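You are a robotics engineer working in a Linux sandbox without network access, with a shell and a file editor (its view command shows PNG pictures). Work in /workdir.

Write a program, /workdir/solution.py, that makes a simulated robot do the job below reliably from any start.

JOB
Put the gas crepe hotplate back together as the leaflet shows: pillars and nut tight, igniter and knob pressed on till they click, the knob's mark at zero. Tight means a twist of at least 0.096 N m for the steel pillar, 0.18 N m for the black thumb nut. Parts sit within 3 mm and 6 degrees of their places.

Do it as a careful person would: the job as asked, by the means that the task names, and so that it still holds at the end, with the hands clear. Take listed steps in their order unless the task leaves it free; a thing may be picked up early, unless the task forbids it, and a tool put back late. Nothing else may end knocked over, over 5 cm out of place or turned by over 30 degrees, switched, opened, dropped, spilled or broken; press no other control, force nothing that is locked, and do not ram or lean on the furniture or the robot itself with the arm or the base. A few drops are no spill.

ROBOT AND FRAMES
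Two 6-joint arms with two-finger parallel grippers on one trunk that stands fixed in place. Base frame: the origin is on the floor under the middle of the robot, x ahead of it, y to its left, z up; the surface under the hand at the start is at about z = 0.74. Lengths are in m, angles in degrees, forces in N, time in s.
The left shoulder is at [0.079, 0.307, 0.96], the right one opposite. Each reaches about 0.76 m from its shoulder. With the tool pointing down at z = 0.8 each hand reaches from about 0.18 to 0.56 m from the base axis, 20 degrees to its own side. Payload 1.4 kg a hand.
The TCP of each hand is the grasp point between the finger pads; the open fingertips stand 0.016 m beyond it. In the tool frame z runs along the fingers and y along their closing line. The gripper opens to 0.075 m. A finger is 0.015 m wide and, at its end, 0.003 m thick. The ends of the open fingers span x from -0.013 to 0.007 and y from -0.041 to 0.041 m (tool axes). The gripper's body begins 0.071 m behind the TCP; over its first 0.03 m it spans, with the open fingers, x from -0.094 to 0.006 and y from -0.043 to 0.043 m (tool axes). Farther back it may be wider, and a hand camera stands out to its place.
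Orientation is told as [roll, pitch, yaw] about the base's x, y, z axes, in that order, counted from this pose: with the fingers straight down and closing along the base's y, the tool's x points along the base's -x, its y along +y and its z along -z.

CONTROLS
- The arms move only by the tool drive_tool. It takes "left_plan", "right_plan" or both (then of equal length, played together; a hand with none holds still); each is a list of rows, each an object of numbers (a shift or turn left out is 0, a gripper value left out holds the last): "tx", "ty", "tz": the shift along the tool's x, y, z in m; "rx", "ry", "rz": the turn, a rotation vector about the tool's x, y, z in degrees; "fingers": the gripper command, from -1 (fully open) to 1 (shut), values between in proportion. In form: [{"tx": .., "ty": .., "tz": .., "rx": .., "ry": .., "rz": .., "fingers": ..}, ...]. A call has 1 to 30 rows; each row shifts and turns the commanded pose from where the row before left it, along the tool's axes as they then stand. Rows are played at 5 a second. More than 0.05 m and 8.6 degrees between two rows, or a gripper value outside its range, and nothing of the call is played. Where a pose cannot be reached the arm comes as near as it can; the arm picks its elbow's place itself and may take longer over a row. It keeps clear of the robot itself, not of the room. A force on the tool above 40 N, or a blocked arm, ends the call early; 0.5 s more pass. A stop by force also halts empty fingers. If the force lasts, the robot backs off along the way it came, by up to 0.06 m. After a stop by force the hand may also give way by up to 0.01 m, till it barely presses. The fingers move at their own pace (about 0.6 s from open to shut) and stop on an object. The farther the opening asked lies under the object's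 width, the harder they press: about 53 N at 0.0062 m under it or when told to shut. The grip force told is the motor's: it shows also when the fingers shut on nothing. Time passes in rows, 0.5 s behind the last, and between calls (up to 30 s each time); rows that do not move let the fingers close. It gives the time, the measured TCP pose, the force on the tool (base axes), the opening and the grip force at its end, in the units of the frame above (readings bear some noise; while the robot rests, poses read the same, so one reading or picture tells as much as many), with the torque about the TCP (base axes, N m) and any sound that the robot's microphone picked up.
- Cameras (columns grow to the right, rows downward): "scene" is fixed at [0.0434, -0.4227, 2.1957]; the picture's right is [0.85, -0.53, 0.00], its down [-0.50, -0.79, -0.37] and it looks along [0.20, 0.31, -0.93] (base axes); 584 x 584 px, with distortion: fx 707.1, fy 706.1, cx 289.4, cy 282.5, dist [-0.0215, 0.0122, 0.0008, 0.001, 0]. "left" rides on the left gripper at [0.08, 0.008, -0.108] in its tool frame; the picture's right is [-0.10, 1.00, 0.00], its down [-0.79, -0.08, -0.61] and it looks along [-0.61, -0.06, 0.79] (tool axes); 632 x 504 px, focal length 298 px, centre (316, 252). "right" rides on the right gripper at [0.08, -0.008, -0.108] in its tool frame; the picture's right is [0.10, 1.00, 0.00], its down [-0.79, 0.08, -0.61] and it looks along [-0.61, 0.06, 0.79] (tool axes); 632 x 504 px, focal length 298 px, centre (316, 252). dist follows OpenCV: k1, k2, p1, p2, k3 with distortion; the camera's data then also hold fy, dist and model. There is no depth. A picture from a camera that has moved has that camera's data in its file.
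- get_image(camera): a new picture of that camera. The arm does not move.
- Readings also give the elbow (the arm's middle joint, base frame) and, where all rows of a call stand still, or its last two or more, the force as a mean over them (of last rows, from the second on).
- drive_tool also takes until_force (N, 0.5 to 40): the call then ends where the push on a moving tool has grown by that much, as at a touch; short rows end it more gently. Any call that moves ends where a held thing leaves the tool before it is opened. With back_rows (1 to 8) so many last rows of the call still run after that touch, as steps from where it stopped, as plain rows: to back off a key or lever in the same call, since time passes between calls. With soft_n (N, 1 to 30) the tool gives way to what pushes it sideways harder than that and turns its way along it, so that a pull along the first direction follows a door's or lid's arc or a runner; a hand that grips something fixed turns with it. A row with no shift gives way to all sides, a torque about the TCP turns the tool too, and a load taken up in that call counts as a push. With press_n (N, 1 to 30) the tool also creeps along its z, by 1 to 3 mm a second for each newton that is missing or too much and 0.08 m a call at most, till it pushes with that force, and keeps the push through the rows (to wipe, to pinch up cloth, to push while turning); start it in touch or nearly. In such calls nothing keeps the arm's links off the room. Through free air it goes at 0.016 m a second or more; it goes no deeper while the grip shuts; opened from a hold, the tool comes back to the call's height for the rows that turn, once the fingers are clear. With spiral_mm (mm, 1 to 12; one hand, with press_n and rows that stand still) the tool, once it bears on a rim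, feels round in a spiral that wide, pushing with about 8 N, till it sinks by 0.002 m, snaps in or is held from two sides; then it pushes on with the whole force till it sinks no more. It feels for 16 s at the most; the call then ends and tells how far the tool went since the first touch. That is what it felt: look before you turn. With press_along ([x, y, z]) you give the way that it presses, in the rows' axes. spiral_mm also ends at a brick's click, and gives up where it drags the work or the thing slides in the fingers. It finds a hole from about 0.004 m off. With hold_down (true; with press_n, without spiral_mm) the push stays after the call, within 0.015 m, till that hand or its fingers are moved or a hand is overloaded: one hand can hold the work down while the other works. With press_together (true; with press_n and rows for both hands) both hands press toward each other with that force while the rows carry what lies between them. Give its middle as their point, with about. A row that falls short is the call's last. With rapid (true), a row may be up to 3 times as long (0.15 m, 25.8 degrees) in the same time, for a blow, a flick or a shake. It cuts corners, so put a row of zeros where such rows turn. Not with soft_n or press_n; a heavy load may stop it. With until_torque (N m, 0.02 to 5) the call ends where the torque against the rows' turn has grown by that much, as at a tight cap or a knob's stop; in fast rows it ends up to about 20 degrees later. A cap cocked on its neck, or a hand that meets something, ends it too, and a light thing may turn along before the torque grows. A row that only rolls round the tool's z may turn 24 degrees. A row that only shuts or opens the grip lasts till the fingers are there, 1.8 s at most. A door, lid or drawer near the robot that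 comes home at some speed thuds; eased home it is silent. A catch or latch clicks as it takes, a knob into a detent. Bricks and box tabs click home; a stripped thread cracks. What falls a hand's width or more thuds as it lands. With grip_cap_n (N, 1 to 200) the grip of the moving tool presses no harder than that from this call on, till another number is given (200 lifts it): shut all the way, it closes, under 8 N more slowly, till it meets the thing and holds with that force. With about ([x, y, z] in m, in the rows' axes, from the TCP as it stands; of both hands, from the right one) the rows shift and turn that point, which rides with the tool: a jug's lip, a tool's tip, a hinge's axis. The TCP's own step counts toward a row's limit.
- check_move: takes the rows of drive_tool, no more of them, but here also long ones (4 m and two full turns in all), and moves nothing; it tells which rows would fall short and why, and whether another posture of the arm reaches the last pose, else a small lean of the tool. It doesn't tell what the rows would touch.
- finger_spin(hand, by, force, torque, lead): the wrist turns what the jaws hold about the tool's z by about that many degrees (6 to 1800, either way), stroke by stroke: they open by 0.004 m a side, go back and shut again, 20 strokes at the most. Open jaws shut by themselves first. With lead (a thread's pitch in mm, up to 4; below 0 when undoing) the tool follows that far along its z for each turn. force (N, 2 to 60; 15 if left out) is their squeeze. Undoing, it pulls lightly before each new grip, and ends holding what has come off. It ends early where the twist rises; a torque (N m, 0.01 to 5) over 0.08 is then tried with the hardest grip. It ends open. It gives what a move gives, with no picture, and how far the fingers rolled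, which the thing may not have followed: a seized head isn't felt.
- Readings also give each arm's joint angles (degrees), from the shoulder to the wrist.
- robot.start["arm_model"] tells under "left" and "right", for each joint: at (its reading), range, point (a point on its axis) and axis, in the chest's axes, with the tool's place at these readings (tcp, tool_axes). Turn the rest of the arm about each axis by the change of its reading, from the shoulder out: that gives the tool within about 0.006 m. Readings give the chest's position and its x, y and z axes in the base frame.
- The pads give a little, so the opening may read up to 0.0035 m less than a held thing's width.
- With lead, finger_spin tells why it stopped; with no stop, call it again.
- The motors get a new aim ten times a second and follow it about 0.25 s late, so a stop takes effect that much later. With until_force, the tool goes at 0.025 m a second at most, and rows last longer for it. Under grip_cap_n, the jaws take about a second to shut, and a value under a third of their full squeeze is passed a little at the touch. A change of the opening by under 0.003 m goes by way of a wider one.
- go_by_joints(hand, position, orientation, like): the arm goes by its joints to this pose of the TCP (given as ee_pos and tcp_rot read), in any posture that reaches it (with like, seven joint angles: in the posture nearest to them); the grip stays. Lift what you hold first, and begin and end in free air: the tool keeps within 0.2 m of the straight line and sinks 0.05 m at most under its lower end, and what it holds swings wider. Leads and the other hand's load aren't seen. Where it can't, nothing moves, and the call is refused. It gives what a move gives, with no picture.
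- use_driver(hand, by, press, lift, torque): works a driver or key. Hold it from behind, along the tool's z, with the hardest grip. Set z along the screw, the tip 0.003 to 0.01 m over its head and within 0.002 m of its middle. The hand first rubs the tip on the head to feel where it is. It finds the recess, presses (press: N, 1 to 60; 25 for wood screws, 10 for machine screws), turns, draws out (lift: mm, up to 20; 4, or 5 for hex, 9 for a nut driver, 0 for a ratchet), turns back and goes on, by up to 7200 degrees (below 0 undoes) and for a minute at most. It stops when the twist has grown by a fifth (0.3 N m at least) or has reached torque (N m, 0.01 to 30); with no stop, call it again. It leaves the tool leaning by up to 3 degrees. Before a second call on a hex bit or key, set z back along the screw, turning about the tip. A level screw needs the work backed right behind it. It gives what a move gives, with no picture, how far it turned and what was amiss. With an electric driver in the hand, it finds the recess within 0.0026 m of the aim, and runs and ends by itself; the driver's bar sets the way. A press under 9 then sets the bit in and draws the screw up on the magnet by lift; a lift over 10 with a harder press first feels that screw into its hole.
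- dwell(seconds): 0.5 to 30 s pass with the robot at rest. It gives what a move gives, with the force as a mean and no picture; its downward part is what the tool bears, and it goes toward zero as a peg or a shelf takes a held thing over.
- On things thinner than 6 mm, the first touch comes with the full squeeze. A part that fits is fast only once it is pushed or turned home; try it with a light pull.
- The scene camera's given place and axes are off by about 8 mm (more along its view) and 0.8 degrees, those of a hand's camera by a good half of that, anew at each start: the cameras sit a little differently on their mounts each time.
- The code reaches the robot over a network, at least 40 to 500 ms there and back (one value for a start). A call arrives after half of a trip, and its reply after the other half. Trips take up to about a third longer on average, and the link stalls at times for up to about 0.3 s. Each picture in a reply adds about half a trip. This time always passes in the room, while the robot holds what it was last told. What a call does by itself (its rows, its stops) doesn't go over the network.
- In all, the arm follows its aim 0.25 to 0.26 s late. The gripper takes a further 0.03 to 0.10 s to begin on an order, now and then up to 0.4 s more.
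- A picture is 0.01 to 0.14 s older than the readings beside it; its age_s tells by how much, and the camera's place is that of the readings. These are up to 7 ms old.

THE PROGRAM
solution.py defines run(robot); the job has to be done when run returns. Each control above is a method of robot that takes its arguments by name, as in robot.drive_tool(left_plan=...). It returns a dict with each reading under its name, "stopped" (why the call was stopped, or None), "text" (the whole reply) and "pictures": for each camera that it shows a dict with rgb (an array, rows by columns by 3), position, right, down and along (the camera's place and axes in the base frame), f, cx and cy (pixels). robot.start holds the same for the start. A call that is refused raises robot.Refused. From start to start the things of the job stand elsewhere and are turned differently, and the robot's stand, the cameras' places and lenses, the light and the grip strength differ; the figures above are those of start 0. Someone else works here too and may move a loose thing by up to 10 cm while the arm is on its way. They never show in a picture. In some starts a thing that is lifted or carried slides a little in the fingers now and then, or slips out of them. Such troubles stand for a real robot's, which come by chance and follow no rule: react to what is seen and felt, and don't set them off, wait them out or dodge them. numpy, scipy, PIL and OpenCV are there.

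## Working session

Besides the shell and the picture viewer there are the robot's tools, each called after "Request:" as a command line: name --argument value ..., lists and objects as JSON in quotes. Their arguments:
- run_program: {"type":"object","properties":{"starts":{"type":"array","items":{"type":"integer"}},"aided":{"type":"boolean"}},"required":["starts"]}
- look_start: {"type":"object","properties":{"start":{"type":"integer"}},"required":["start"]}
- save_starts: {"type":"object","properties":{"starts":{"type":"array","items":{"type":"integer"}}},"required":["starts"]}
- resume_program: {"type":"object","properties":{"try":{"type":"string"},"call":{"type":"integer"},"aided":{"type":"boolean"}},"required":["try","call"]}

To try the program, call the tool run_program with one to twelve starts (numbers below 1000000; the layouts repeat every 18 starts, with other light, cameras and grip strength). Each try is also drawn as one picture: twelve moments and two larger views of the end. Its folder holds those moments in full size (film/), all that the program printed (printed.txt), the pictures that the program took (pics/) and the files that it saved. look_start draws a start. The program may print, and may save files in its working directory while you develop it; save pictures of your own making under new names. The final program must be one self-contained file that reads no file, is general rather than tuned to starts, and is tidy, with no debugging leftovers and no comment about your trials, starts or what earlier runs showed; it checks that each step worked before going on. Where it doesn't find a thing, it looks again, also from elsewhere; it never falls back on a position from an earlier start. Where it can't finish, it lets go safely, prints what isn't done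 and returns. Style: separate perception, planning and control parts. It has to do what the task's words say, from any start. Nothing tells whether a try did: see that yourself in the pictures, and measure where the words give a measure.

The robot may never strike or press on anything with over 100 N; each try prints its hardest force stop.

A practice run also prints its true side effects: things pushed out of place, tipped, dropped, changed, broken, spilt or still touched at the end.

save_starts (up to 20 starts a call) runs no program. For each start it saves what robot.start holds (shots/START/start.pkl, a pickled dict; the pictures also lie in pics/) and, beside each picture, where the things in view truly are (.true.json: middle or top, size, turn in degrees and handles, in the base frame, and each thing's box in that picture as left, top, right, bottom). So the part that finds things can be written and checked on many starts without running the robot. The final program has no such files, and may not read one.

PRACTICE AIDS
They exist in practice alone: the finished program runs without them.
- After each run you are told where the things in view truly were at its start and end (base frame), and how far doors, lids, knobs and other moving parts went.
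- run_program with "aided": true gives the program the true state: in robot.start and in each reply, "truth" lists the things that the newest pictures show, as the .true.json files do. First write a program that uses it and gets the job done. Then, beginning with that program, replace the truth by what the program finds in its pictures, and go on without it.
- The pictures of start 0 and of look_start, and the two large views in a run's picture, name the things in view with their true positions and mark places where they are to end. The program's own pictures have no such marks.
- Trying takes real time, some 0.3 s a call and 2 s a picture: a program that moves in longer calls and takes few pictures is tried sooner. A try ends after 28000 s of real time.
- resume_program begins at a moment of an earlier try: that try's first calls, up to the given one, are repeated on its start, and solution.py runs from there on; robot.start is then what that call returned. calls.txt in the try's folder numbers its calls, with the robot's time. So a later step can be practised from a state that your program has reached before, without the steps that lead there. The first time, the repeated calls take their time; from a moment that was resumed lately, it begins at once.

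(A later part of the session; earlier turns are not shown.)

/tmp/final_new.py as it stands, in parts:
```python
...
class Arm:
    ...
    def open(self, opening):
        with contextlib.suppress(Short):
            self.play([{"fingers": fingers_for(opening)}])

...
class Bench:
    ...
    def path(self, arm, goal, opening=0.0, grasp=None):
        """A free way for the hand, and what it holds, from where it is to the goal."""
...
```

Request:
run_program --starts '[236,237,238,239,240,241,242,243,244,245,246,247]'

```text
start 236: the program ran to its end; ended at 1697 s after 711 calls; force stops 0; side effects: none; picture: runs/031_start236/film.png
truly, at the start (base frame, m): hotplate body middle [0.642, 0.011, 0.787], turned -89.0 degrees; blue drip shield middle [0.706, -0.22, 0.749], turned -78.0 degrees; copper sleeve middle [0.49, -0.307, 0.75], turned -92.0 degrees; star burner middle [0.547, -0.491, 0.751], turned 41.0 degrees; brass flame cap middle [0.496, -0.186, 0.748], turned 69.0 degrees; brass flame cap middle [0.576, -0.229, 0.748], turned 73.0 degrees; brass flame cap middle [0.429, -0.293, 0.748], turned 174.0 degrees; brass flame cap middle [0.438, -0.039, 0.748], turned 155.0 degrees; brass flame cap middle [0.498, -0.245, 0.748], turned 137.0 degrees; brass flame cap middle [0.556, -0.281, 0.748], turned -26.0 degrees; baking plate middle [0.658, 0.275, 0.762], turned -90.0 degrees; steel pillar middle [0.596, 0.432, 0.774], turned -141.0 degrees; steel pillar middle [0.493, 0.357, 0.774], turned -35.0 degrees; steel pillar middle [0.481, 0.289, 0.786], turned 167.0 degrees; white igniter middle [0.486, 0.245, 0.781], turned 82.0 degrees; black thumb nut middle [0.713, -0.386, 0.748], turned 109.0 degrees
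truly, at the end (base frame, m): hotplate body middle [0.614, 0.027, 0.787], turned -87.0 degrees; blue drip shield middle [0.634, 0.028, 0.789], turned -44.0 degrees; copper sleeve middle [0.527, -0.259, 0.752], turned -44.0 degrees; star burner middle [0.547, -0.491, 0.751], turned 41.0 degrees; brass flame cap middle [0.496, -0.186, 0.748], turned 69.0 degrees; brass flame cap middle [0.576, -0.229, 0.748], turned 73.0 degrees; brass flame cap middle [0.429, -0.293, 0.748], turned 174.0 degrees; brass flame cap middle [0.438, -0.039, 0.748], turned 155.0 degrees; brass flame cap middle [0.498, -0.245, 0.748], turned 137.0 degrees; brass flame cap middle [0.558, -0.281, 0.748], turned -28.0 degrees; baking plate middle [0.658, 0.275, 0.762], turned -90.0 degrees; steel pillar middle [0.59, -0.059, 0.814], turned -113.0 degrees; steel pillar middle [0.581, 0.109, 0.814], turned -86.0 degrees; steel pillar middle [0.731, 0.034, 0.814], turned 152.0 degrees; white igniter middle [0.537, 0.022, 0.81], turned 87.0 degrees; black thumb nut middle [0.713, -0.386, 0.748], turned 109.0 degrees
Not finished, because no copper sleeve is within reach. Still to be fitted: 1 x copper sleeve, 1 x star burner, 1 x black thumb nut, 6 x brass flame cap, 1 x baking plate, 1 x gas knob.

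start 237: the program ran to its end; ended at 1922 s after 807 calls; force stops 0; side effects: none; picture: runs/031_start237/film.png
truly, at the start (base frame, m): hotplate body middle [0.525, 0.025, 0.787], turned -90.0 degrees; blue drip shield middle [0.602, -0.2, 0.749], turned 12.0 degrees; copper sleeve middle [0.751, -0.057, 0.75], turned 139.0 degrees; star burner middle [0.407, -0.415, 0.751], turned -24.0 degrees; brass flame cap middle [0.373, -0.128, 0.748], turned -80.0 degrees; brass flame cap middle [0.428, -0.174, 0.748], turned -16.0 degrees; brass flame cap middle [0.331, -0.079, 0.748], turned 110.0 degrees; brass flame cap middle [0.326, 0.013, 0.748], turned -114.0 degrees; brass flame cap middle [0.37, -0.272, 0.748], turned 145.0 degrees; brass flame cap middle [0.533, -0.368, 0.748], turned -129.0 degrees; baking plate middle [0.58, 0.352, 0.762], turned -95.0 degrees; steel pillar middle [0.361, 0.482, 0.774], turned 173.0 degrees; steel pillar middle [0.416, 0.388, 0.774], turned -92.0 degrees; steel pillar middle [0.31, 0.365, 0.774], turned -78.0 degrees; white igniter middle [0.314, 0.269, 0.748], turned -86.0 degrees; black thumb nut middle [0.74, -0.237, 0.748], turned 23.0 degrees
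truly, at the end (base frame, m): hotplate body middle [0.525, 0.025, 0.787], turned -90.0 degrees; blue drip shield middle [0.545, 0.026, 0.789], turned 61.0 degrees; star burner middle [0.545, 0.025, 0.814], turned -30.0 degrees; baking plate middle [0.545, 0.025, 0.863], turned -90.0 degrees; steel pillar middle [0.642, 0.026, 0.814], turned -144.0 degrees; steel pillar middle [0.496, 0.109, 0.814], turned -11.0 degrees; white igniter middle [0.448, 0.025, 0.81], turned 135.0 degrees; gas knob middle [0.395, 0.025, 0.791], turned -89.0 degrees; peg board middle [0.369, 0.36, 0.75], turned -88.0 degrees
The hotplate is put together.

start 238: the program ran to its end; ended at 1625 s after 708 calls; force stops 0; side effects: none; picture: runs/031_start238/film.png
truly, at the start (base frame, m): hotplate body middle [0.475, -0.025, 0.787], turned -90.0 degrees; blue drip shield middle [0.545, -0.26, 0.749], turned -90.0 degrees; copper sleeve middle [0.642, -0.504, 0.75], turned -8.0 degrees; star burner middle [0.393, -0.474, 0.751], turned -118.0 degrees; brass flame cap middle [0.394, -0.348, 0.748], turned -107.0 degrees; brass flame cap middle [0.263, 0.042, 0.748], turned 84.0 degrees; brass flame cap middle [0.375, -0.197, 0.748], turned 2.0 degrees; brass flame cap middle [0.755, -0.173, 0.748], turned -24.0 degrees; brass flame cap middle [0.684, -0.074, 0.748], turned 76.0 degrees; brass flame cap middle [0.331, -0.272, 0.748], turned 27.0 degrees; baking plate middle [0.514, 0.295, 0.762], turned -81.0 degrees; steel pillar middle [0.32, 0.436, 0.774], turned -28.0 degrees; steel pillar middle [0.319, 0.337, 0.786], turned -8.0 degrees; steel pillar middle [0.274, 0.304, 0.774], turned -73.0 degrees; white igniter middle [0.321, 0.175, 0.769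], turned 75.0 degrees; black thumb nut middle [0.607, -0.405, 0.748], turned -17.0 degrees
truly, at the end (base frame, m): hotplate body middle [0.475, -0.025, 0.787], turned -90.0 degrees; blue drip shield middle [0.495, -0.025, 0.789], turned -9.0 degrees; star burner middle [0.495, -0.025, 0.814], turned 30.0 degrees; brass flame cap middle [0.494, -0.083, 0.824], turned 147.0 degrees; baking plate middle [0.495, -0.024, 0.863], turned -89.0 degrees; steel pillar middle [0.447, -0.109, 0.814], turned -114.0 degrees; steel pillar middle [0.446, 0.059, 0.814], turned -4.0 degrees; steel pillar middle [0.592, -0.025, 0.814], turned -173.0 degrees; white igniter middle [0.398, -0.025, 0.81], turned 75.0 degrees; gas knob middle [0.345, -0.025, 0.791], turned -88.0 degrees; peg board middle [0.327, 0.304, 0.75], turned -93.0 degrees
The hotplate is put together.

start 239: the program ran to its end; ended at 1582 s after 601 calls; force stops 0; side effects: none; picture: runs/031_start239/film.png
truly, at the start (base frame, m): hotplate body middle [0.385, 0.135, 0.787], turned -91.0 degrees; blue drip shield middle [0.472, -0.145, 0.749], turned -91.0 degrees; copper sleeve middle [0.258, -0.132, 0.75], turned -68.0 degrees; star burner middle [0.3, -0.245, 0.751], turned -78.0 degrees; brass flame cap middle [0.317, -0.052, 0.748], turned -103.0 degrees; brass flame cap middle [0.231, -0.07, 0.748], turned 90.0 degrees; brass flame cap middle [0.587, -0.026, 0.748], turned 171.0 degrees; brass flame cap middle [0.189, -0.244, 0.748], turned -23.0 degrees; brass flame cap middle [0.627, -0.28, 0.748], turned -103.0 degrees; baking plate middle [0.415, 0.465, 0.762], turned -92.0 degrees; steel pillar middle [0.264, 0.452, 0.774], turned -4.0 degrees; white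 igniter middle [0.19, 0.339, 0.769], turned -179.0 degrees; black thumb nut middle [0.451, -0.293, 0.748], turned -99.0 degrees; gas knob middle [0.266, 0.299, 0.751], turned 176.0 degrees; peg board middle [0.222, 0.46, 0.75], turned -90.0 degrees
truly, at the end (base frame, m): hotplate body middle [0.385, 0.135, 0.787], turned -91.0 degrees; blue drip shield middle [0.405, 0.134, 0.789], turned 48.0 degrees; copper sleeve middle [0.405, 0.135, 0.794], turned 21.0 degrees; star burner middle [0.404, 0.134, 0.814], turned 29.0 degrees; brass flame cap middle [0.404, 0.075, 0.824], turned 176.0 degrees; brass flame cap middle [0.352, 0.105, 0.824], turned -24.0 degrees; baking plate middle [0.405, 0.134, 0.863], turned -90.0 degrees; steel pillar middle [0.355, 0.051, 0.814], turned 139.0 degrees; steel pillar middle [0.357, 0.219, 0.814], turned -78.0 degrees; white igniter middle [0.308, 0.136, 0.81], turned 160.0 degrees; gas knob middle [0.255, 0.137, 0.792], turned -90.0 degrees; peg board middle [0.222, 0.46, 0.75], turned -90.0 degrees; rolled jam pancake middle [0.34, -0.7, 0.752], turned -95.0 degrees; caramel pot middle [0.24, -0.715, 0.749], turned -90.0 degrees; rolled ham galette middle [0.44, -0.7, 0.752], turned -82.0 degrees
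The hotplate is put together.

start 240: the program ran to its end; ended at 1792 s after 765 calls; force stops 0; side effects: none; picture: runs/031_start240/film.png
truly, at the start (base frame, m): hotplate body middle [0.443, 0.188, 0.787], turned -93.0 degrees; blue drip shield middle [0.482, -0.044, 0.749], turned -84.0 degrees; copper sleeve middle [0.597, -0.216, 0.75], turned -170.0 degrees; star burner middle [0.286, -0.23, 0.751], turned 35.0 degrees; brass flame cap middle [0.218, 0.135, 0.748], turned 1.0 degrees; brass flame cap middle [0.228, 0.027, 0.748], turned -139.0 degrees; brass flame cap middle [0.309, -0.072, 0.748], turned 134.0 degrees; brass flame cap middle [0.639, 0.028, 0.748], turned -88.0 degrees; brass flame cap middle [0.433, -0.276, 0.748], turned 95.0 degrees; brass flame cap middle [0.427, -0.22, 0.748], turned -71.0 degrees; baking plate middle [0.474, 0.492, 0.762], turned -82.0 degrees; steel pillar middle [0.225, 0.583, 0.774], turned 99.0 degrees; steel pillar middle [0.286, 0.555, 0.786], turned -172.0 degrees; steel pillar middle [0.211, 0.502, 0.774], turned -167.0 degrees; white igniter middle [0.292, 0.468, 0.781], turned -13.0 degrees; black thumb nut middle [0.693, -0.038, 0.748], turned 38.0 degrees
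truly, at the end (base frame, m): hotplate body middle [0.443, 0.188, 0.787], turned -92.0 degrees; blue drip shield middle [0.464, 0.187, 0.789], turned 44.0 degrees; star burner middle [0.464, 0.187, 0.814], turned 148.0 degrees; baking plate middle [0.463, 0.187, 0.863], turned -93.0 degrees; steel pillar middle [0.411, 0.105, 0.814], turned 103.0 degrees; steel pillar middle [0.418, 0.273, 0.814], turned -167.0 degrees; white igniter middle [0.366, 0.191, 0.81], turned -15.0 degrees; gas knob middle [0.313, 0.193, 0.791], turned -93.0 degrees; peg board middle [0.286, 0.503, 0.75], turned -85.0 degrees; caramel pot middle [0.29, -0.665, 0.749], turned -90.0 degrees; rolled jam pancake middle [0.39, -0.65, 0.752], turned -95.0 degrees; rolled ham galette middle [0.49, -0.65, 0.752], turned -82.0 degrees
The hotplate is put together.

start 241: the program ran to its end; ended at 1614 s after 703 calls; force stops 0; side effects: none; picture: runs/031_start241/film.png
truly, at the start (base frame, m): hotplate body middle [0.425, 0.075, 0.787], turned -90.0 degrees; blue drip shield middle [0.419, -0.191, 0.749], turned -89.0 degrees; copper sleeve middle [0.449, -0.358, 0.75], turned -39.0 degrees; star burner middle [0.317, -0.372, 0.751], turned 15.0 degrees; brass flame cap middle [0.271, -0.093, 0.748], turned -56.0 degrees; brass flame cap middle [0.225, 0.043, 0.748], turned -20.0 degrees; brass flame cap middle [0.305, -0.216, 0.748], turned 144.0 degrees; brass flame cap middle [0.643, -0.268, 0.748], turned 160.0 degrees; brass flame cap middle [0.556, -0.103, 0.748], turned -58.0 degrees; brass flame cap middle [0.616, 0.1, 0.748], turned -173.0 degrees; baking plate middle [0.478, 0.351, 0.762], turned -83.0 degrees; steel pillar middle [0.401, 0.528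, 0.774], turned 43.0 degrees; steel pillar middle [0.292, 0.488, 0.774], turned -78.0 degrees; steel pillar middle [0.264, 0.346, 0.786], turned 102.0 degrees; white igniter middle [0.226, 0.294, 0.748], turned 102.0 degrees; black thumb nut middle [0.678, -0.14, 0.748], turned -60.0 degrees
truly, at the end (base frame, m): hotplate body middle [0.425, 0.075, 0.787], turned -90.0 degrees; blue drip shield middle [0.445, 0.075, 0.789], turned -70.0 degrees; copper sleeve middle [0.445, 0.075, 0.794], turned 121.0 degrees; star burner middle [0.445, 0.075, 0.814], turned -30.0 degrees; brass flame cap middle [0.444, 0.133, 0.824], turned 98.0 degrees; brass flame cap middle [0.393, 0.105, 0.824], turned 84.0 degrees; baking plate middle [0.446, 0.075, 0.863], turned -90.0 degrees; steel pillar middle [0.397, 0.159, 0.814], turned -73.0 degrees; steel pillar middle [0.542, 0.075, 0.814], turned 16.0 degrees; white igniter middle [0.348, 0.075, 0.81], turned -76.0 degrees; gas knob middle [0.295, 0.076, 0.791], turned -91.0 degrees; peg board middle [0.269, 0.393, 0.75], turned -80.0 degrees; caramel pot middle [0.29, -0.765, 0.749], turned -90.0 degrees; rolled jam pancake middle [0.39, -0.75, 0.752], turned -95.0 degrees; rolled ham galette middle [0.49, -0.75, 0.752], turned -82.0 degrees
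The hotplate is put together.

start 242: the program ran to its end; ended at 2027 s after 819 calls; force stops 0; side effects: none; picture: runs/031_start242/film.png
truly, at the start (base frame, m): hotplate body middle [0.57, 0.017, 0.787], turned -90.0 degrees; blue drip shield middle [0.755, -0.221, 0.749], turned 93.0 degrees; copper sleeve middle [0.605, -0.274, 0.75], turned 89.0 degrees; star burner middle [0.489, -0.384, 0.751], turned 66.0 degrees; brass flame cap middle [0.392, -0.148, 0.748], turned 163.0 degrees; brass flame cap middle [0.44, -0.259, 0.748], turned 47.0 degrees; brass flame cap middle [0.615, -0.192, 0.748], turned 168.0 degrees; brass flame cap middle [0.677, -0.432, 0.748], turned 78.0 degrees; brass flame cap middle [0.511, -0.245, 0.748], turned 27.0 degrees; brass flame cap middle [0.412, -0.203, 0.748], turned -8.0 degrees; baking plate middle [0.609, 0.314, 0.762], turned -93.0 degrees; steel pillar middle [0.416, 0.481, 0.749], turned 167.0 degrees; steel pillar middle [0.407, 0.371, 0.786], turned -95.0 degrees; steel pillar middle [0.465, 0.324, 0.755], turned -69.0 degrees; white igniter middle [0.405, 0.254, 0.781], turned -133.0 degrees; black thumb nut middle [0.465, -0.15, 0.748], turned -157.0 degrees
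truly, at the end (base frame, m): hotplate body middle [0.57, 0.018, 0.787], turned -90.0 degrees; blue drip shield middle [0.59, 0.019, 0.789], turned 93.0 degrees; copper sleeve middle [0.591, 0.018, 0.794], turned 78.0 degrees; star burner middle [0.59, 0.018, 0.814], turned 150.0 degrees; brass flame cap middle [0.539, 0.048, 0.824], turned 76.0 degrees; brass flame cap middle [0.539, -0.011, 0.824], turned 169.0 degrees; brass flame cap middle [0.59, -0.041, 0.824], turned 22.0 degrees; baking plate middle [0.59, 0.018, 0.863], turned -91.0 degrees; steel pillar middle [0.542, -0.066, 0.814], turned 118.0 degrees; steel pillar middle [0.687, 0.019, 0.814], turned -105.0 degrees; steel pillar middle [0.541, 0.102, 0.814], turned -24.0 degrees; white igniter middle [0.493, 0.018, 0.81], turned -130.0 degrees; gas knob middle [0.44, 0.017, 0.791], turned -90.0 degrees; peg board middle [0.398, 0.344, 0.75], turned -92.0 degrees
The hotplate is put together.

start 243: the program ran to its end; ended at 1616 s after 676 calls; force stops 0; side effects: none; picture: runs/031_start243/film.png
truly, at the start (base frame, m): hotplate body middle [0.475, -0.025, 0.787], turned -90.0 degrees; blue drip shield middle [0.642, -0.286, 0.749], turned 4.0 degrees; copper sleeve middle [0.563, -0.424, 0.75], turned 151.0 degrees; star burner middle [0.402, -0.435, 0.751], turned -173.0 degrees; brass flame cap middle [0.287, -0.208, 0.748], turned -138.0 degrees; brass flame cap middle [0.467, -0.289, 0.748], turned 159.0 degrees; brass flame cap middle [0.365, -0.272, 0.748], turned -22.0 degrees; brass flame cap middle [0.519, -0.234, 0.748], turned -150.0 degrees; brass flame cap middle [0.268, -0.069, 0.748], turned -59.0 degrees; brass flame cap middle [0.437,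 -0.214, 0.748], turned -78.0 degrees; baking plate middle [0.538, 0.24, 0.762], turned -87.0 degrees; steel pillar middle [0.371, 0.366, 0.774], turned 105.0 degrees; steel pillar middle [0.413, 0.278, 0.757], turned -87.0 degrees; steel pillar middle [0.337, 0.245, 0.786], turned 26.0 degrees; white igniter middle [0.279, 0.264, 0.769], turned -6.0 degrees; black thumb nut middle [0.648, -0.542, 0.748], turned -19.0 degrees
truly, at the end (base frame, m): hotplate body middle [0.475, -0.025, 0.787], turned -90.0 degrees; blue drip shield middle [0.495, -0.025, 0.789], turned 95.0 degrees; copper sleeve middle [0.495, -0.025, 0.794], turned -158.0 degrees; star burner middle [0.495, -0.025, 0.814], turned -30.0 degrees; brass flame cap middle [0.445, -0.054, 0.824], turned -22.0 degrees; baking plate middle [0.493, -0.025, 0.863], turned -90.0 degrees; steel pillar middle [0.446, 0.059, 0.814], turned 129.0 degrees; steel pillar middle [0.446, -0.109, 0.814], turned -71.0 degrees; white igniter middle [0.398, -0.025, 0.81], turned -6.0 degrees; gas knob middle [0.345, -0.025, 0.791], turned -90.0 degrees; peg board middle [0.348, 0.253, 0.75], turned -93.0 degrees
The hotplate is put together.

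start 244: the program ran to its end; ended at 1948 s after 744 calls; force stops 0; side effects: none; picture: runs/031_start244/film.png
truly, at the start (base frame, m): hotplate body middle [0.48, 0.049, 0.787], turned -91.0 degrees; blue drip shield middle [0.535, -0.179, 0.749], turned -85.0 degrees; copper sleeve middle [0.675, -0.26, 0.75], turned 80.0 degrees; star burner middle [0.343, -0.444, 0.751], turned -102.0 degrees; brass flame cap middle [0.341, -0.138, 0.748], turned 153.0 degrees; brass flame cap middle [0.318, -0.257, 0.748], turned -19.0 degrees; brass flame cap middle [0.411, -0.212, 0.748], turned 26.0 degrees; brass flame cap middle [0.653, -0.132, 0.748], turned 5.0 degrees; brass flame cap middle [0.52, -0.439, 0.748], turned 55.0 degrees; brass flame cap middle [0.712, -0.37, 0.748], turned -29.0 degrees; baking plate middle [0.505, 0.335, 0.762], turned -84.0 degrees; steel pillar middle [0.267, 0.41, 0.774], turned -132.0 degrees; steel pillar middle [0.322, 0.385, 0.786], turned -90.0 degrees; steel pillar middle [0.267, 0.344, 0.774], turned -84.0 degrees; white igniter middle [0.291, 0.181, 0.769], turned 60.0 degrees; black thumb nut middle [0.384, -0.305, 0.748], turned -152.0 degrees
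truly, at the end (base frame, m): hotplate body middle [0.48, 0.049, 0.787], turned -91.0 degrees; blue drip shield middle [0.501, 0.049, 0.789], turned -36.0 degrees; copper sleeve middle [0.5, 0.048, 0.794], turned 79.0 degrees; star burner middle [0.5, 0.048, 0.814], turned -91.0 degrees; brass flame cap middle [0.5, 0.107, 0.824], turned 146.0 degrees; brass flame cap middle [0.45, 0.078, 0.824], turned 144.0 degrees; baking plate middle [0.5, 0.049, 0.863], turned -90.0 degrees; steel pillar middle [0.45, -0.035, 0.814], turned 81.0 degrees; steel pillar middle [0.453, 0.133, 0.814], turned -86.0 degrees; steel pillar middle [0.597, 0.047, 0.814], turned -165.0 degrees; white igniter middle [0.403, 0.05, 0.81], turned 60.0 degrees; gas knob middle [0.35, 0.051, 0.791], turned -91.0 degrees; peg board middle [0.322, 0.36, 0.75], turned -90.0 degrees; caramel pot middle [0.34, -0.815, 0.749], turned -90.0 degrees
The hotplate is put together.

start 245: the program ran to its end; ended at 1745 s after 773 calls; force stops 0; side effects: none; picture: runs/031_start245/film.png
truly, at the start (base frame, m): hotplate body middle [0.442, 0.067, 0.787], turned -92.0 degrees; blue drip shield middle [0.589, -0.176, 0.749], turned 2.0 degrees; copper sleeve middle [0.394, -0.134, 0.75], turned -105.0 degrees; star burner middle [0.356, -0.339, 0.751], turned 167.0 degrees; brass flame cap middle [0.251, -0.097, 0.748], turned 57.0 degrees; brass flame cap middle [0.466, -0.122, 0.748], turned 22.0 degrees; brass flame cap middle [0.321, -0.102, 0.748], turned 155.0 degrees; brass flame cap middle [0.385, -0.193, 0.748], turned 67.0 degrees; brass flame cap middle [0.554, -0.343, 0.748], turned 109.0 degrees; brass flame cap middle [0.287, -0.22, 0.748], turned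 -161.0 degrees; baking plate middle [0.47, 0.343, 0.762], turned 94.0 degrees; steel pillar middle [0.215, 0.452, 0.774], turned -102.0 degrees; steel pillar middle [0.292, 0.419, 0.786], turned -72.0 degrees; steel pillar middle [0.278, 0.377, 0.786], turned -90.0 degrees; white igniter middle [0.302, 0.25, 0.769], turned 144.0 degrees; black thumb nut middle [0.718, -0.164, 0.748], turned 4.0 degrees
truly, at the end (base frame, m): hotplate body middle [0.442, 0.067, 0.787], turned -92.0 degrees; blue drip shield middle [0.463, 0.067, 0.789], turned 69.0 degrees; copper sleeve middle [0.461, 0.066, 0.794], turned 128.0 degrees; star burner middle [0.461, 0.066, 0.814], turned 148.0 degrees; brass flame cap middle [0.464, 0.126, 0.824], turned 56.0 degrees; brass flame cap middle [0.412, 0.097, 0.824], turned 137.0 degrees; baking plate middle [0.463, 0.066, 0.863], turned 89.0 degrees; steel pillar middle [0.411, -0.016, 0.814], turned -72.0 degrees; steel pillar middle [0.416, 0.152, 0.814], turned -69.0 degrees; steel pillar middle [0.559, 0.064, 0.814], turned 134.0 degrees; white igniter middle [0.365, 0.07, 0.81], turned 142.0 degrees; gas knob middle [0.312, 0.071, 0.791], turned -92.0 degrees; peg board middle [0.278, 0.402, 0.75], turned -90.0 degrees; caramel pot middle [0.29, -0.765, 0.749], turned -90.0 degrees; rolled jam pancake middle [0.39, -0.75, 0.752], turned -95.0 degrees; rolled ham galette middle [0.49, -0.75, 0.752], turned -82.0 degrees
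The hotplate is put together.

start 246: the program ran to its end; ended at 1861 s after 753 calls; force stops 0; side effects: none; picture: runs/031_start246/film.png
truly, at the start (base frame, m): hotplate body middle [0.441, 0.178, 0.787], turned -91.0 degrees; blue drip shield middle [0.642, -0.205, 0.749], turned -63.0 degrees; copper sleeve middle [0.437, 0.003, 0.75], turned 117.0 degrees; star burner middle [0.303, -0.18, 0.751], turned 0.0 degrees; brass flame cap middle [0.342, -0.01, 0.748], turned -100.0 degrees; brass flame cap middle [0.235, 0.195, 0.748], turned 177.0 degrees; brass flame cap middle [0.242, -0.072, 0.748], turned -24.0 degrees; brass flame cap middle [0.294, 0.018, 0.748], turned -97.0 degrees; brass flame cap middle [0.309, -0.078, 0.748], turned 151.0 degrees; brass flame cap middle [0.714, 0.065, 0.748], turned 117.0 degrees; baking plate middle [0.436, 0.492, 0.762], turned -90.0 degrees; steel pillar middle [0.329, 0.646, 0.774], turned 112.0 degrees; steel pillar middle [0.211, 0.561, 0.774], turned 106.0 degrees; steel pillar middle [0.27, 0.492, 0.786], turned -88.0 degrees; white igniter middle [0.284, 0.429, 0.781], turned 115.0 degrees; black thumb nut middle [0.48, -0.273, 0.748], turned 174.0 degrees
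truly, at the end (base frame, m): hotplate body middle [0.441, 0.178, 0.787], turned -90.0 degrees; blue drip shield middle [0.461, 0.178, 0.789], turned -61.0 degrees; star burner middle [0.461, 0.177, 0.814], turned 89.0 degrees; baking plate middle [0.462, 0.177, 0.863], turned -91.0 degrees; steel pillar middle [0.412, 0.094, 0.814], turned 115.0 degrees; steel pillar middle [0.414, 0.262, 0.814], turned 107.0 degrees; white igniter middle [0.364, 0.179, 0.81], turned 115.0 degrees; gas knob middle [0.311, 0.179, 0.791], turned -91.0 degrees; peg board middle [0.269, 0.517, 0.75], turned -88.0 degrees; caramel pot middle [0.29, -0.665, 0.749], turned -90.0 degrees; rolled jam pancake middle [0.39, -0.65, 0.752], turned -95.0 degrees; rolled ham galette middle [0.49, -0.65, 0.752], turned -82.0 degrees
The hotplate is put together.

start 247: the program ran to its end; ended at 507 s after 255 calls; force stops 1, the hardest at 40 N; side effects: none; picture: runs/031_start247/film.png
truly, at the start (base frame, m): hotplate body middle [0.532, -0.088, 0.787], turned -89.0 degrees; blue drip shield middle [0.61, -0.331, 0.749], turned -86.0 degrees; copper sleeve middle [0.466, -0.254, 0.75], turned 33.0 degrees; star burner middle [0.68, -0.549, 0.751], turned -112.0 degrees; brass flame cap middle [0.327, -0.043, 0.748], turned 86.0 degrees; brass flame cap middle [0.341, -0.309, 0.748], turned -78.0 degrees; brass flame cap middle [0.419, -0.321, 0.748], turned -76.0 degrees; brass flame cap middle [0.417, -0.498, 0.748], turned 127.0 degrees; brass flame cap middle [0.494, -0.351, 0.748], turned -91.0 degrees; brass flame cap middle [0.311, -0.116, 0.748], turned -147.0 degrees; baking plate middle [0.581, 0.198, 0.762], turned -95.0 degrees; steel pillar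 middle [0.429, 0.381, 0.774], turned -40.0 degrees; steel pillar middle [0.356, 0.247, 0.786], turned -94.0 degrees; steel pillar middle [0.4, 0.205, 0.774], turned -165.0 degrees; white igniter middle [0.41, 0.127, 0.769], turned 167.0 degrees; black thumb nut middle [0.78, -0.16, 0.748], turned -25.0 degrees
truly, at the end (base frame, m): hotplate body middle [0.517, -0.062, 0.787], turned -82.0 degrees; blue drip shield middle [0.61, -0.331, 0.749], turned -86.0 degrees; copper sleeve middle [0.466, -0.254, 0.75], turned 33.0 degrees; star burner middle [0.68, -0.549, 0.751], turned -112.0 degrees; brass flame cap middle [0.327, -0.043, 0.748], turned 86.0 degrees; brass flame cap middle [0.341, -0.309, 0.748], turned -78.0 degrees; brass flame cap middle [0.419, -0.321, 0.748], turned -76.0 degrees; brass flame cap middle [0.417, -0.498, 0.748], turned 127.0 degrees; brass flame cap middle [0.494, -0.351, 0.748], turned -91.0 degrees; brass flame cap middle [0.311, -0.116, 0.748], turned -147.0 degrees; baking plate middle [0.581, 0.198, 0.762], turned -95.0 degrees; steel pillar middle [0.429, 0.381, 0.774], turned -40.0 degrees; steel pillar middle [0.354, 0.247, 0.786], turned -95.0 degrees; steel pillar middle [0.632, -0.046, 0.816], turned 126.0 degrees; white igniter middle [0.41, 0.127, 0.769], turned 167.0 degrees; black thumb nut middle [0.78, -0.16, 0.748], turned -25.0 degrees
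Not finished, because the right arm stopped: stopped in row 11 (right hand): the force on the tool passed its limit at 40 N (the readings are from after the stop); the commanded pose is now the measured one. Still to be fitted: 3 x steel pillar, 1 x white igniter, 1 x blue drip shield, 1 x copper sleeve, 1 x star burner, 1 x black thumb nut, 6 x brass flame cap, 1 x baking plate, 1 x gas knob.
```

```bash
cd /workdir; cat runs/031_start236/printed.txt; echo ------; cat runs/031_start247/printed.txt; echo; tail -60 runs/031_start247/calls.txt | cut -c1-260; ls runs/031_start247 runs/031_start247/pics | head -150
```

```text
Not finished, because no copper sleeve is within reach. Still to be fitted: 1 x copper sleeve, 1 x star burner, 1 x black thumb nut, 6 x brass flame cap, 1 x baking plate, 1 x gas knob.
------
Not finished, because the right arm stopped: stopped in row 11 (right hand): the force on the tool passed its limit at 40 N (the readings are from after the stop); the commanded pose is now the measured one. Still to be fitted: 3 x steel pillar, 1 x white igniter, 1 x blue drip shield, 1 x copper sleeve, 1 x star burner, 1 x black thumb nut, 6 x brass flame cap, 1 x baking plate, 1 x gas knob.

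196 394.0 s drive_tool
197 395.3 s drive_tool
198 400.0 s drive_tool
199 404.9 s drive_tool
200 406.1 s drive_tool
201 407.0 s drive_tool
202 409.9 s drive_tool
203 412.4 s drive_tool
204 412.6 s get_image
205 415.3 s drive_tool
206 415.5 s get_image
207 418.7 s drive_tool
208 418.9 s get_image
209 419.2 s get_image
210 423.1 s drive_tool
211 423.2 s get_image
212 426.3 s drive_tool
213 426.4 s get_image
214 430.4 s drive_tool
215 432.1 s drive_tool
216 433.4 s drive_tool
217 434.2 s drive_tool
218 437.1 s drive_tool
219 439.7 s drive_tool
220 439.8 s get_image
221 442.5 s drive_tool
222 442.7 s get_image
223 445.9 s drive_tool
224 446.1 s get_image
225 446.4 s get_image
226 450.3 s drive_tool
227 450.5 s get_image
228 453.5 s drive_tool
229 453.7 s get_image
230 457.6 s drive_tool
231 460.3 s drive_tool
232 461.8 s drive_tool
233 466.9 s drive_tool
234 471.8 s drive_tool
235 473.2 s drive_tool
236 474.3 s drive_tool
237 477.2 s drive_tool
238 479.7 s drive_tool
239 479.9 s get_image
240 480.9 s drive_tool
241 481.0 s get_image
242 483.7 s drive_tool
243 483.9 s get_image
244 487.1 s drive_tool
245 487.3 s get_image
246 487.6 s get_image
247 491.5 s drive_tool
248 491.6 s get_image
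249 494.7 s drive_tool
250 494.9 s get_image
251 498.0 s drive_tool
252 498.9 s drive_tool
253 499.8 s drive_tool
254 502.7 s drive_tool
255 507.0 s drive_tool
runs/031_start247:
calls.txt
film
film.png
pics
printed.txt
solution.py

runs/031_start247/pics:
000_left.json
000_left.png
000_right.json
000_right.png
000_scene.json
000_scene.png
001_left.json
001_left.png
002_right.json
002_right.png
006_left.json
006_left.png
008_left.json
008_left.png
011_left.json
011_left.png
013_left.json
013_left.png
016_left.json
016_left.png
018_left.json
018_left.png
021_left.json
021_left.png
023_left.json
023_left.png
026_left.json
026_left.png
028_left.json
028_left.png
031_left.json
031_left.png
033_left.json
033_left.png
036_left.json
036_left.png
038_left.json
038_left.png
041_left.json
041_left.png
043_left.json
043_left.png
047_right.json
047_right.png
050_right.json
050_right.png
052_right.json
052_right.png
055_right.json
055_right.png
057_right.json
057_right.png
060_right.json
060_right.png
062_right.json
062_right.png
065_right.json
065_right.png
067_right.json
067_right.png
070_right.json
070_right.png
072_right.json
072_right.png
075_right.json
075_right.png
078_right.json
078_right.png
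080_right.json
080_right.png
082_right.json
082_right.png
085_right.json
085_right.png
087_right.json
087_right.png
091_left.json
091_left.png
095_left.json
095_left.png
117_left.json
117_left.png
119_left.json
119_left.png
121_left.json
121_left.png
126_right.json
126_right.png
128_right.json
128_right.png
131_right.json
131_right.png
135_right.json
135_right.png
137_right.json
137_right.png
141_right.json
141_right.png
143_right.json
143_right.png
156_right.json
156_right.png
159_right.json
159_right.png
172_right.json
172_right.png
174_right.json
174_right.png
176_right.json
176_right.png
179_right.json
179_right.png
180_right.json
180_right.png
182_right.json
182_right.png
184_right.json
184_right.png
194_right.json
194_right.png
196_right.json
196_right.png
199_right.json
199_right.png
200_right.json
200_right.png
202_right.json
202_right.png
204_right.json
204_right.png
206_right.json
206_right.png
219_right.json
219_right.png
221_right.json
221_right.png
223_right.json
223_right.png
224_right.json
224_right.png
226_right.json
```

View /workdir/runs/031_start247/film.png

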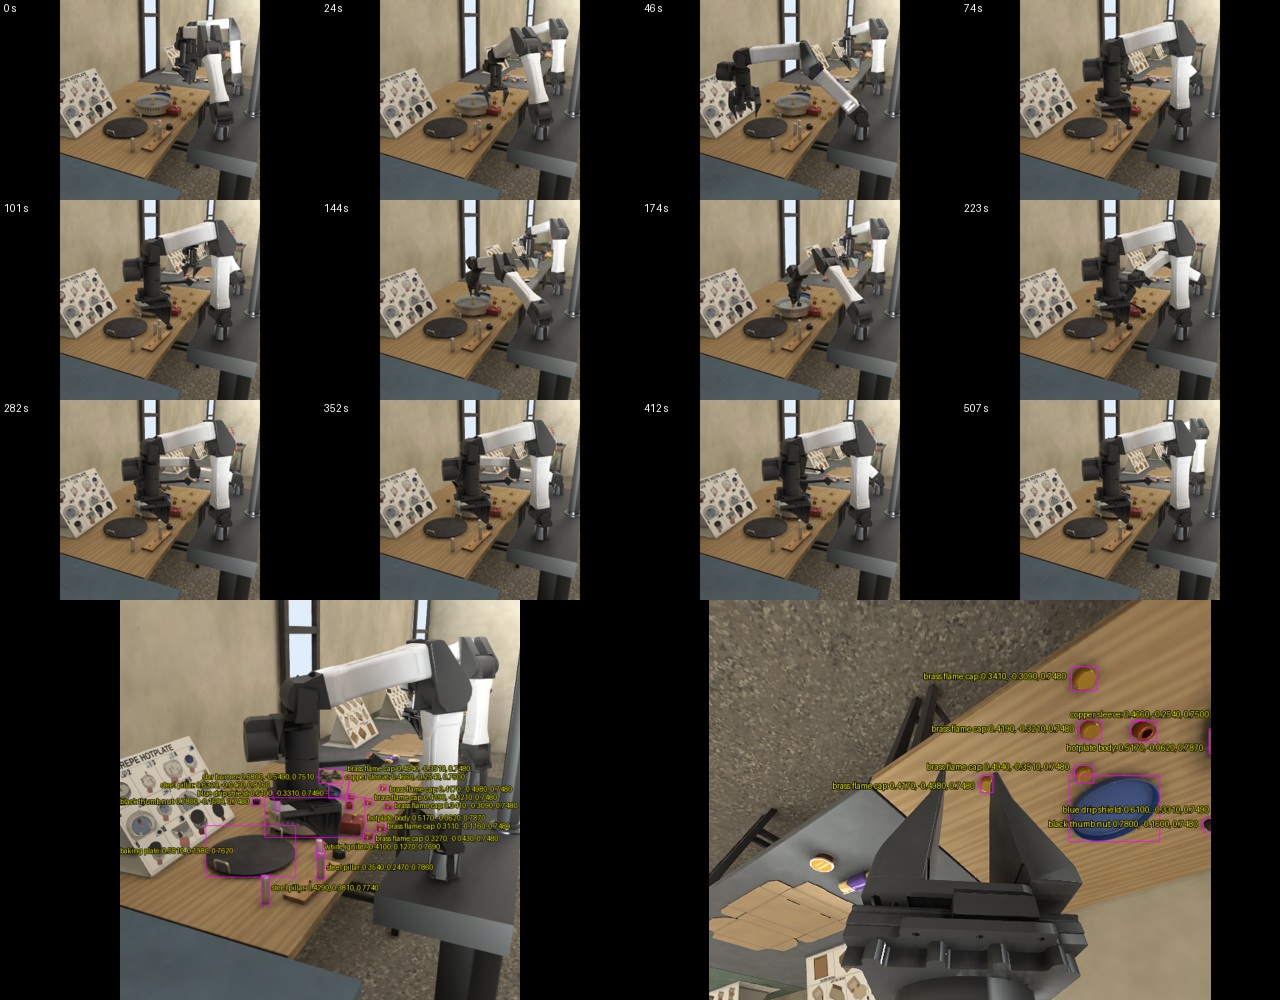

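View /workdir/runs/031_start236/film.png

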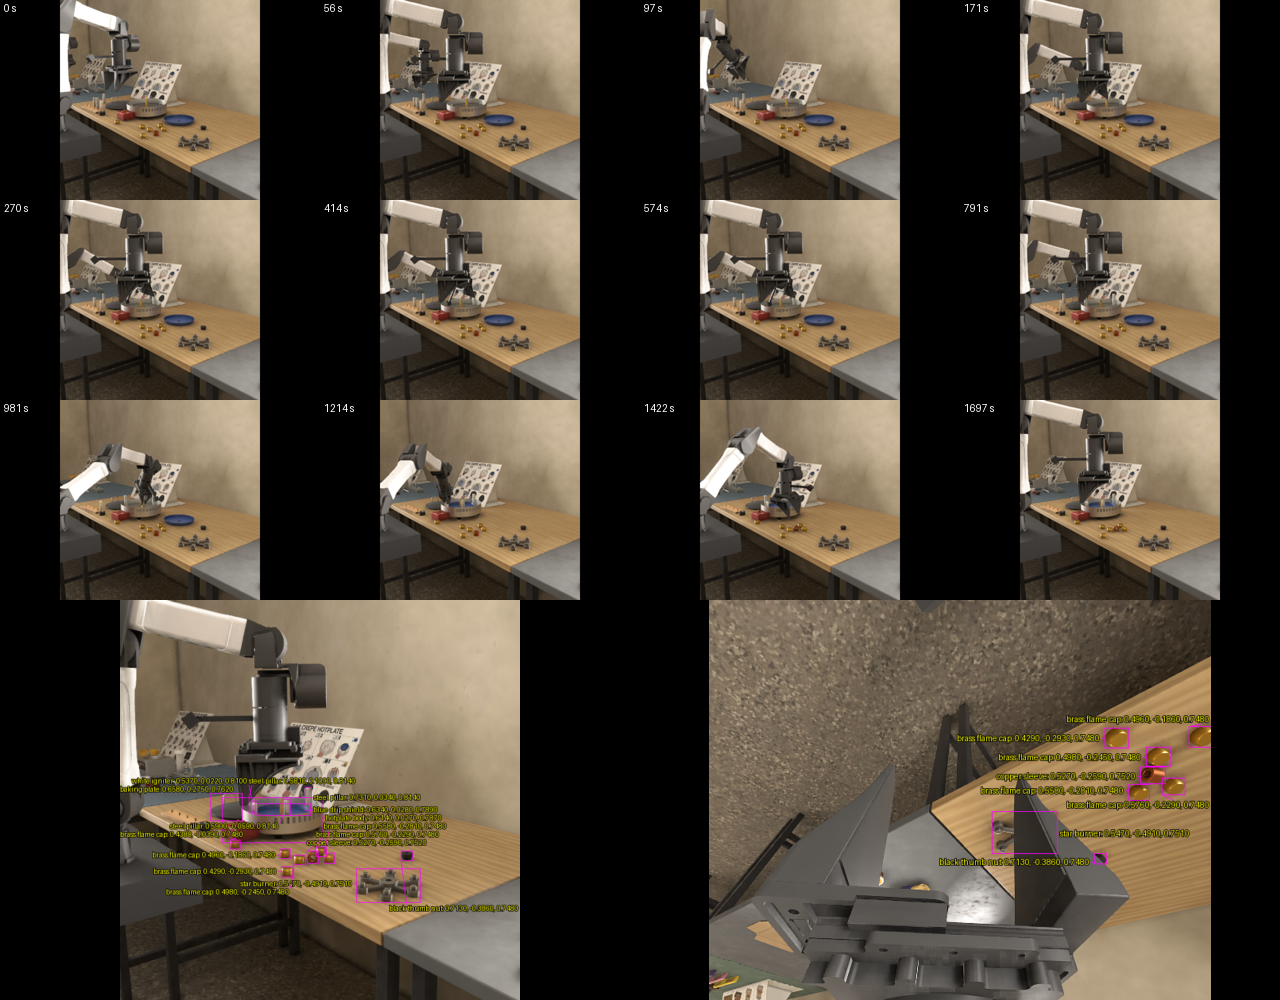

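```bash
cd /workdir; cat runs/031_start247/calls.txt | sed -n 88,200p | awk '{printf "%s:%s:%s  ", $1,$2,substr($4,1,5)} END {print ""}'; ls dev dev/src; python3 - <<'E'
from PIL import Image, ImageDraw
import glob,os
fs=sorted(glob.glob('runs/031_start247/pics/*.png'))
fs=[f for f in fs if int(os.path.basename(f)[:3])>=117][:36]
W,H=316,252
im=Image.new('RGB',(W*6,H*6))
for i,f in enumerate(fs):
    p=Image.open(f).resize((W,H)); ImageDraw.Draw(p).text((4,4),os.path.basename(f),fill=(255,255,0)); im.paste(p,(W*(i%6),H*(i//6)))
im.save('/tmp/m247.png')
E
```

```text
88:174.1:drive  89:180.0:drive  90:181.1:drive  91:182.2:drive  92:185.1:drive  93:187.2:drive  94:187.4:get_i  95:190.6:drive  96:190.8:get_i  97:194.0:drive  98:194.2:get_i  99:198.5:drive  100:205.2:drive  101:206.5:drive  102:206.7:get_i  103:207.6:drive  104:207.8:get_i  105:210.7:drive  106:210.8:get_i  107:214.5:drive  108:217.2:drive  109:219.9:drive  110:220.1:get_i  111:221.4:drive  112:221.6:get_i  113:223.3:drive  114:229.8:drive  115:230.0:get_i  116:232.9:drive  117:233.1:get_i  118:236.1:drive  119:238.0:drive  120:239.8:drive  121:241.5:drive  122:243.4:drive  123:245.1:drive  124:247.0:drive  125:248.1:drive  126:250.9:drive  127:255.0:drive  128:255.2:get_i  129:258.4:drive  130:261.1:drive  131:261.2:get_i  132:265.1:drive  133:267.8:drive  134:270.4:drive  135:271.7:drive  136:276.8:drive  137:281.7:drive  138:283.1:drive  139:284.2:drive  140:287.1:drive  141:289.6:drive  142:289.8:get_i  143:290.8:drive  144:290.9:get_i  145:293.6:drive  146:293.8:get_i  147:297.0:drive  148:297.1:get_i  149:297.4:get_i  150:301.3:drive  151:301.5:get_i  152:304.5:drive  153:304.7:get_i  154:308.6:drive  155:309.9:drive  156:314.6:drive  157:319.7:drive  158:321.2:drive  159:322.2:drive  160:325.1:drive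  161:327.6:drive  162:327.8:get_i  163:330.5:drive  164:330.6:get_i  165:333.9:drive  166:334.1:get_i  167:334.4:get_i  168:338.2:drive  169:338.4:get_i  170:341.4:drive  171:341.6:get_i  172:342.6:drive  173:342.7:get_i  174:346.6:drive  175:349.3:drive  176:352.0:drive  177:353.3:drive  178:358.0:drive  179:362.9:drive  180:364.5:drive  181:365.4:drive  182:368.3:drive  183:370.8:drive  184:371.0:get_i  185:373.7:drive  186:373.8:get_i  187:377.1:drive  188:377.2:get_i  189:377.5:get_i  190:381.4:drive  191:381.6:get_i  192:384.6:drive  193:384.8:get_i  194:388.6:drive  195:391.3:drive  196:394.0:drive  197:395.3:drive  198:400.0:drive  199:404.9:drive  200:406.1:drive  
dev:
build.py
common.py
d1.py
d2.py
d3.py
d4.py
data.py
e1.py
e2.py
e3.py
e4.py
e40.py
e5.py
e50.py
e51.py
e52.py
e53.py
e54.py
e6.py
ed.py
ex1.py
ex2.py
ex3.py
exA.py
exB.py
exC.py
exD.py
exE.py
exF.py
exG.py
exlib.py
f.sh
fake.py
fake2.py
final.py
fing.py
fing2.py
fit1.py
g1.pkl
g1.py
g2.py
g3.pkl
g3.py
g4.py
g5.py
g6.py
geo0.py
geo1.py
geo2.py
geo3.py
geo4.py
geo5.py
geo6.py
geo7.py
geo8.py
geo9.py
k1.py
k2.py
kin.py
kin0.py
lay.py
layouts.py
lg.py
load.py
mode.py
modeH.py
names.py
names2.py
notes.py
p1.py
p10.py
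p11.py
p12.py
p13.py
p14.py
p14o.py
p15.py
p16.py
p17.py
p18.py
p19.py
p2.py
p20.py
p3.py
p4.py
p5.py
p6.py
p7.py
p8.py
p9.py
pnp0.py
pnp1.py
prep.py
probe.py
pv.py
q1.py
q2.py
q3.py
q4.py
r1.py
r2.py
r3.py
rec.py
replay.py
s1.py
t1.py
t2.py
t3.py
t4.py
t5.py
t6.py
t7.py
t8.py
t_cal.py
tr.py
v1.py
v2.py
v3.py
w1.py
x1.py
x10.py
x11.py
x12.py
x13.py
x14.py
x15.py
x2.py
x3.py
x4.py
x5.py
x6.py
x7.py
x8.py
x9.py
y1.py
y2.py
y3.py
y4.py
y5.py
y6.py
y7.py
y8.py
y9.py
z1.py
z10.py
z11.py
z12.py
z13.py
z14.py
z15.py
z16.py
z17.py
z18.py
z19.py
z2.py
z20.py
z21.py
z22.py
z2e.py
z3.py
z30.py
z31.py
z32.py
z33.py
z34.py
z35.py
z4.py
z40.py
z41.py
z42.py
z43.py
z44.py
z45.py
z46.py
z47.py
z48.py
z5.py
z50.py
z6.py
z7.py
z8.py
z9.pyls: cannot access 'dev/src': No such file or directory
```

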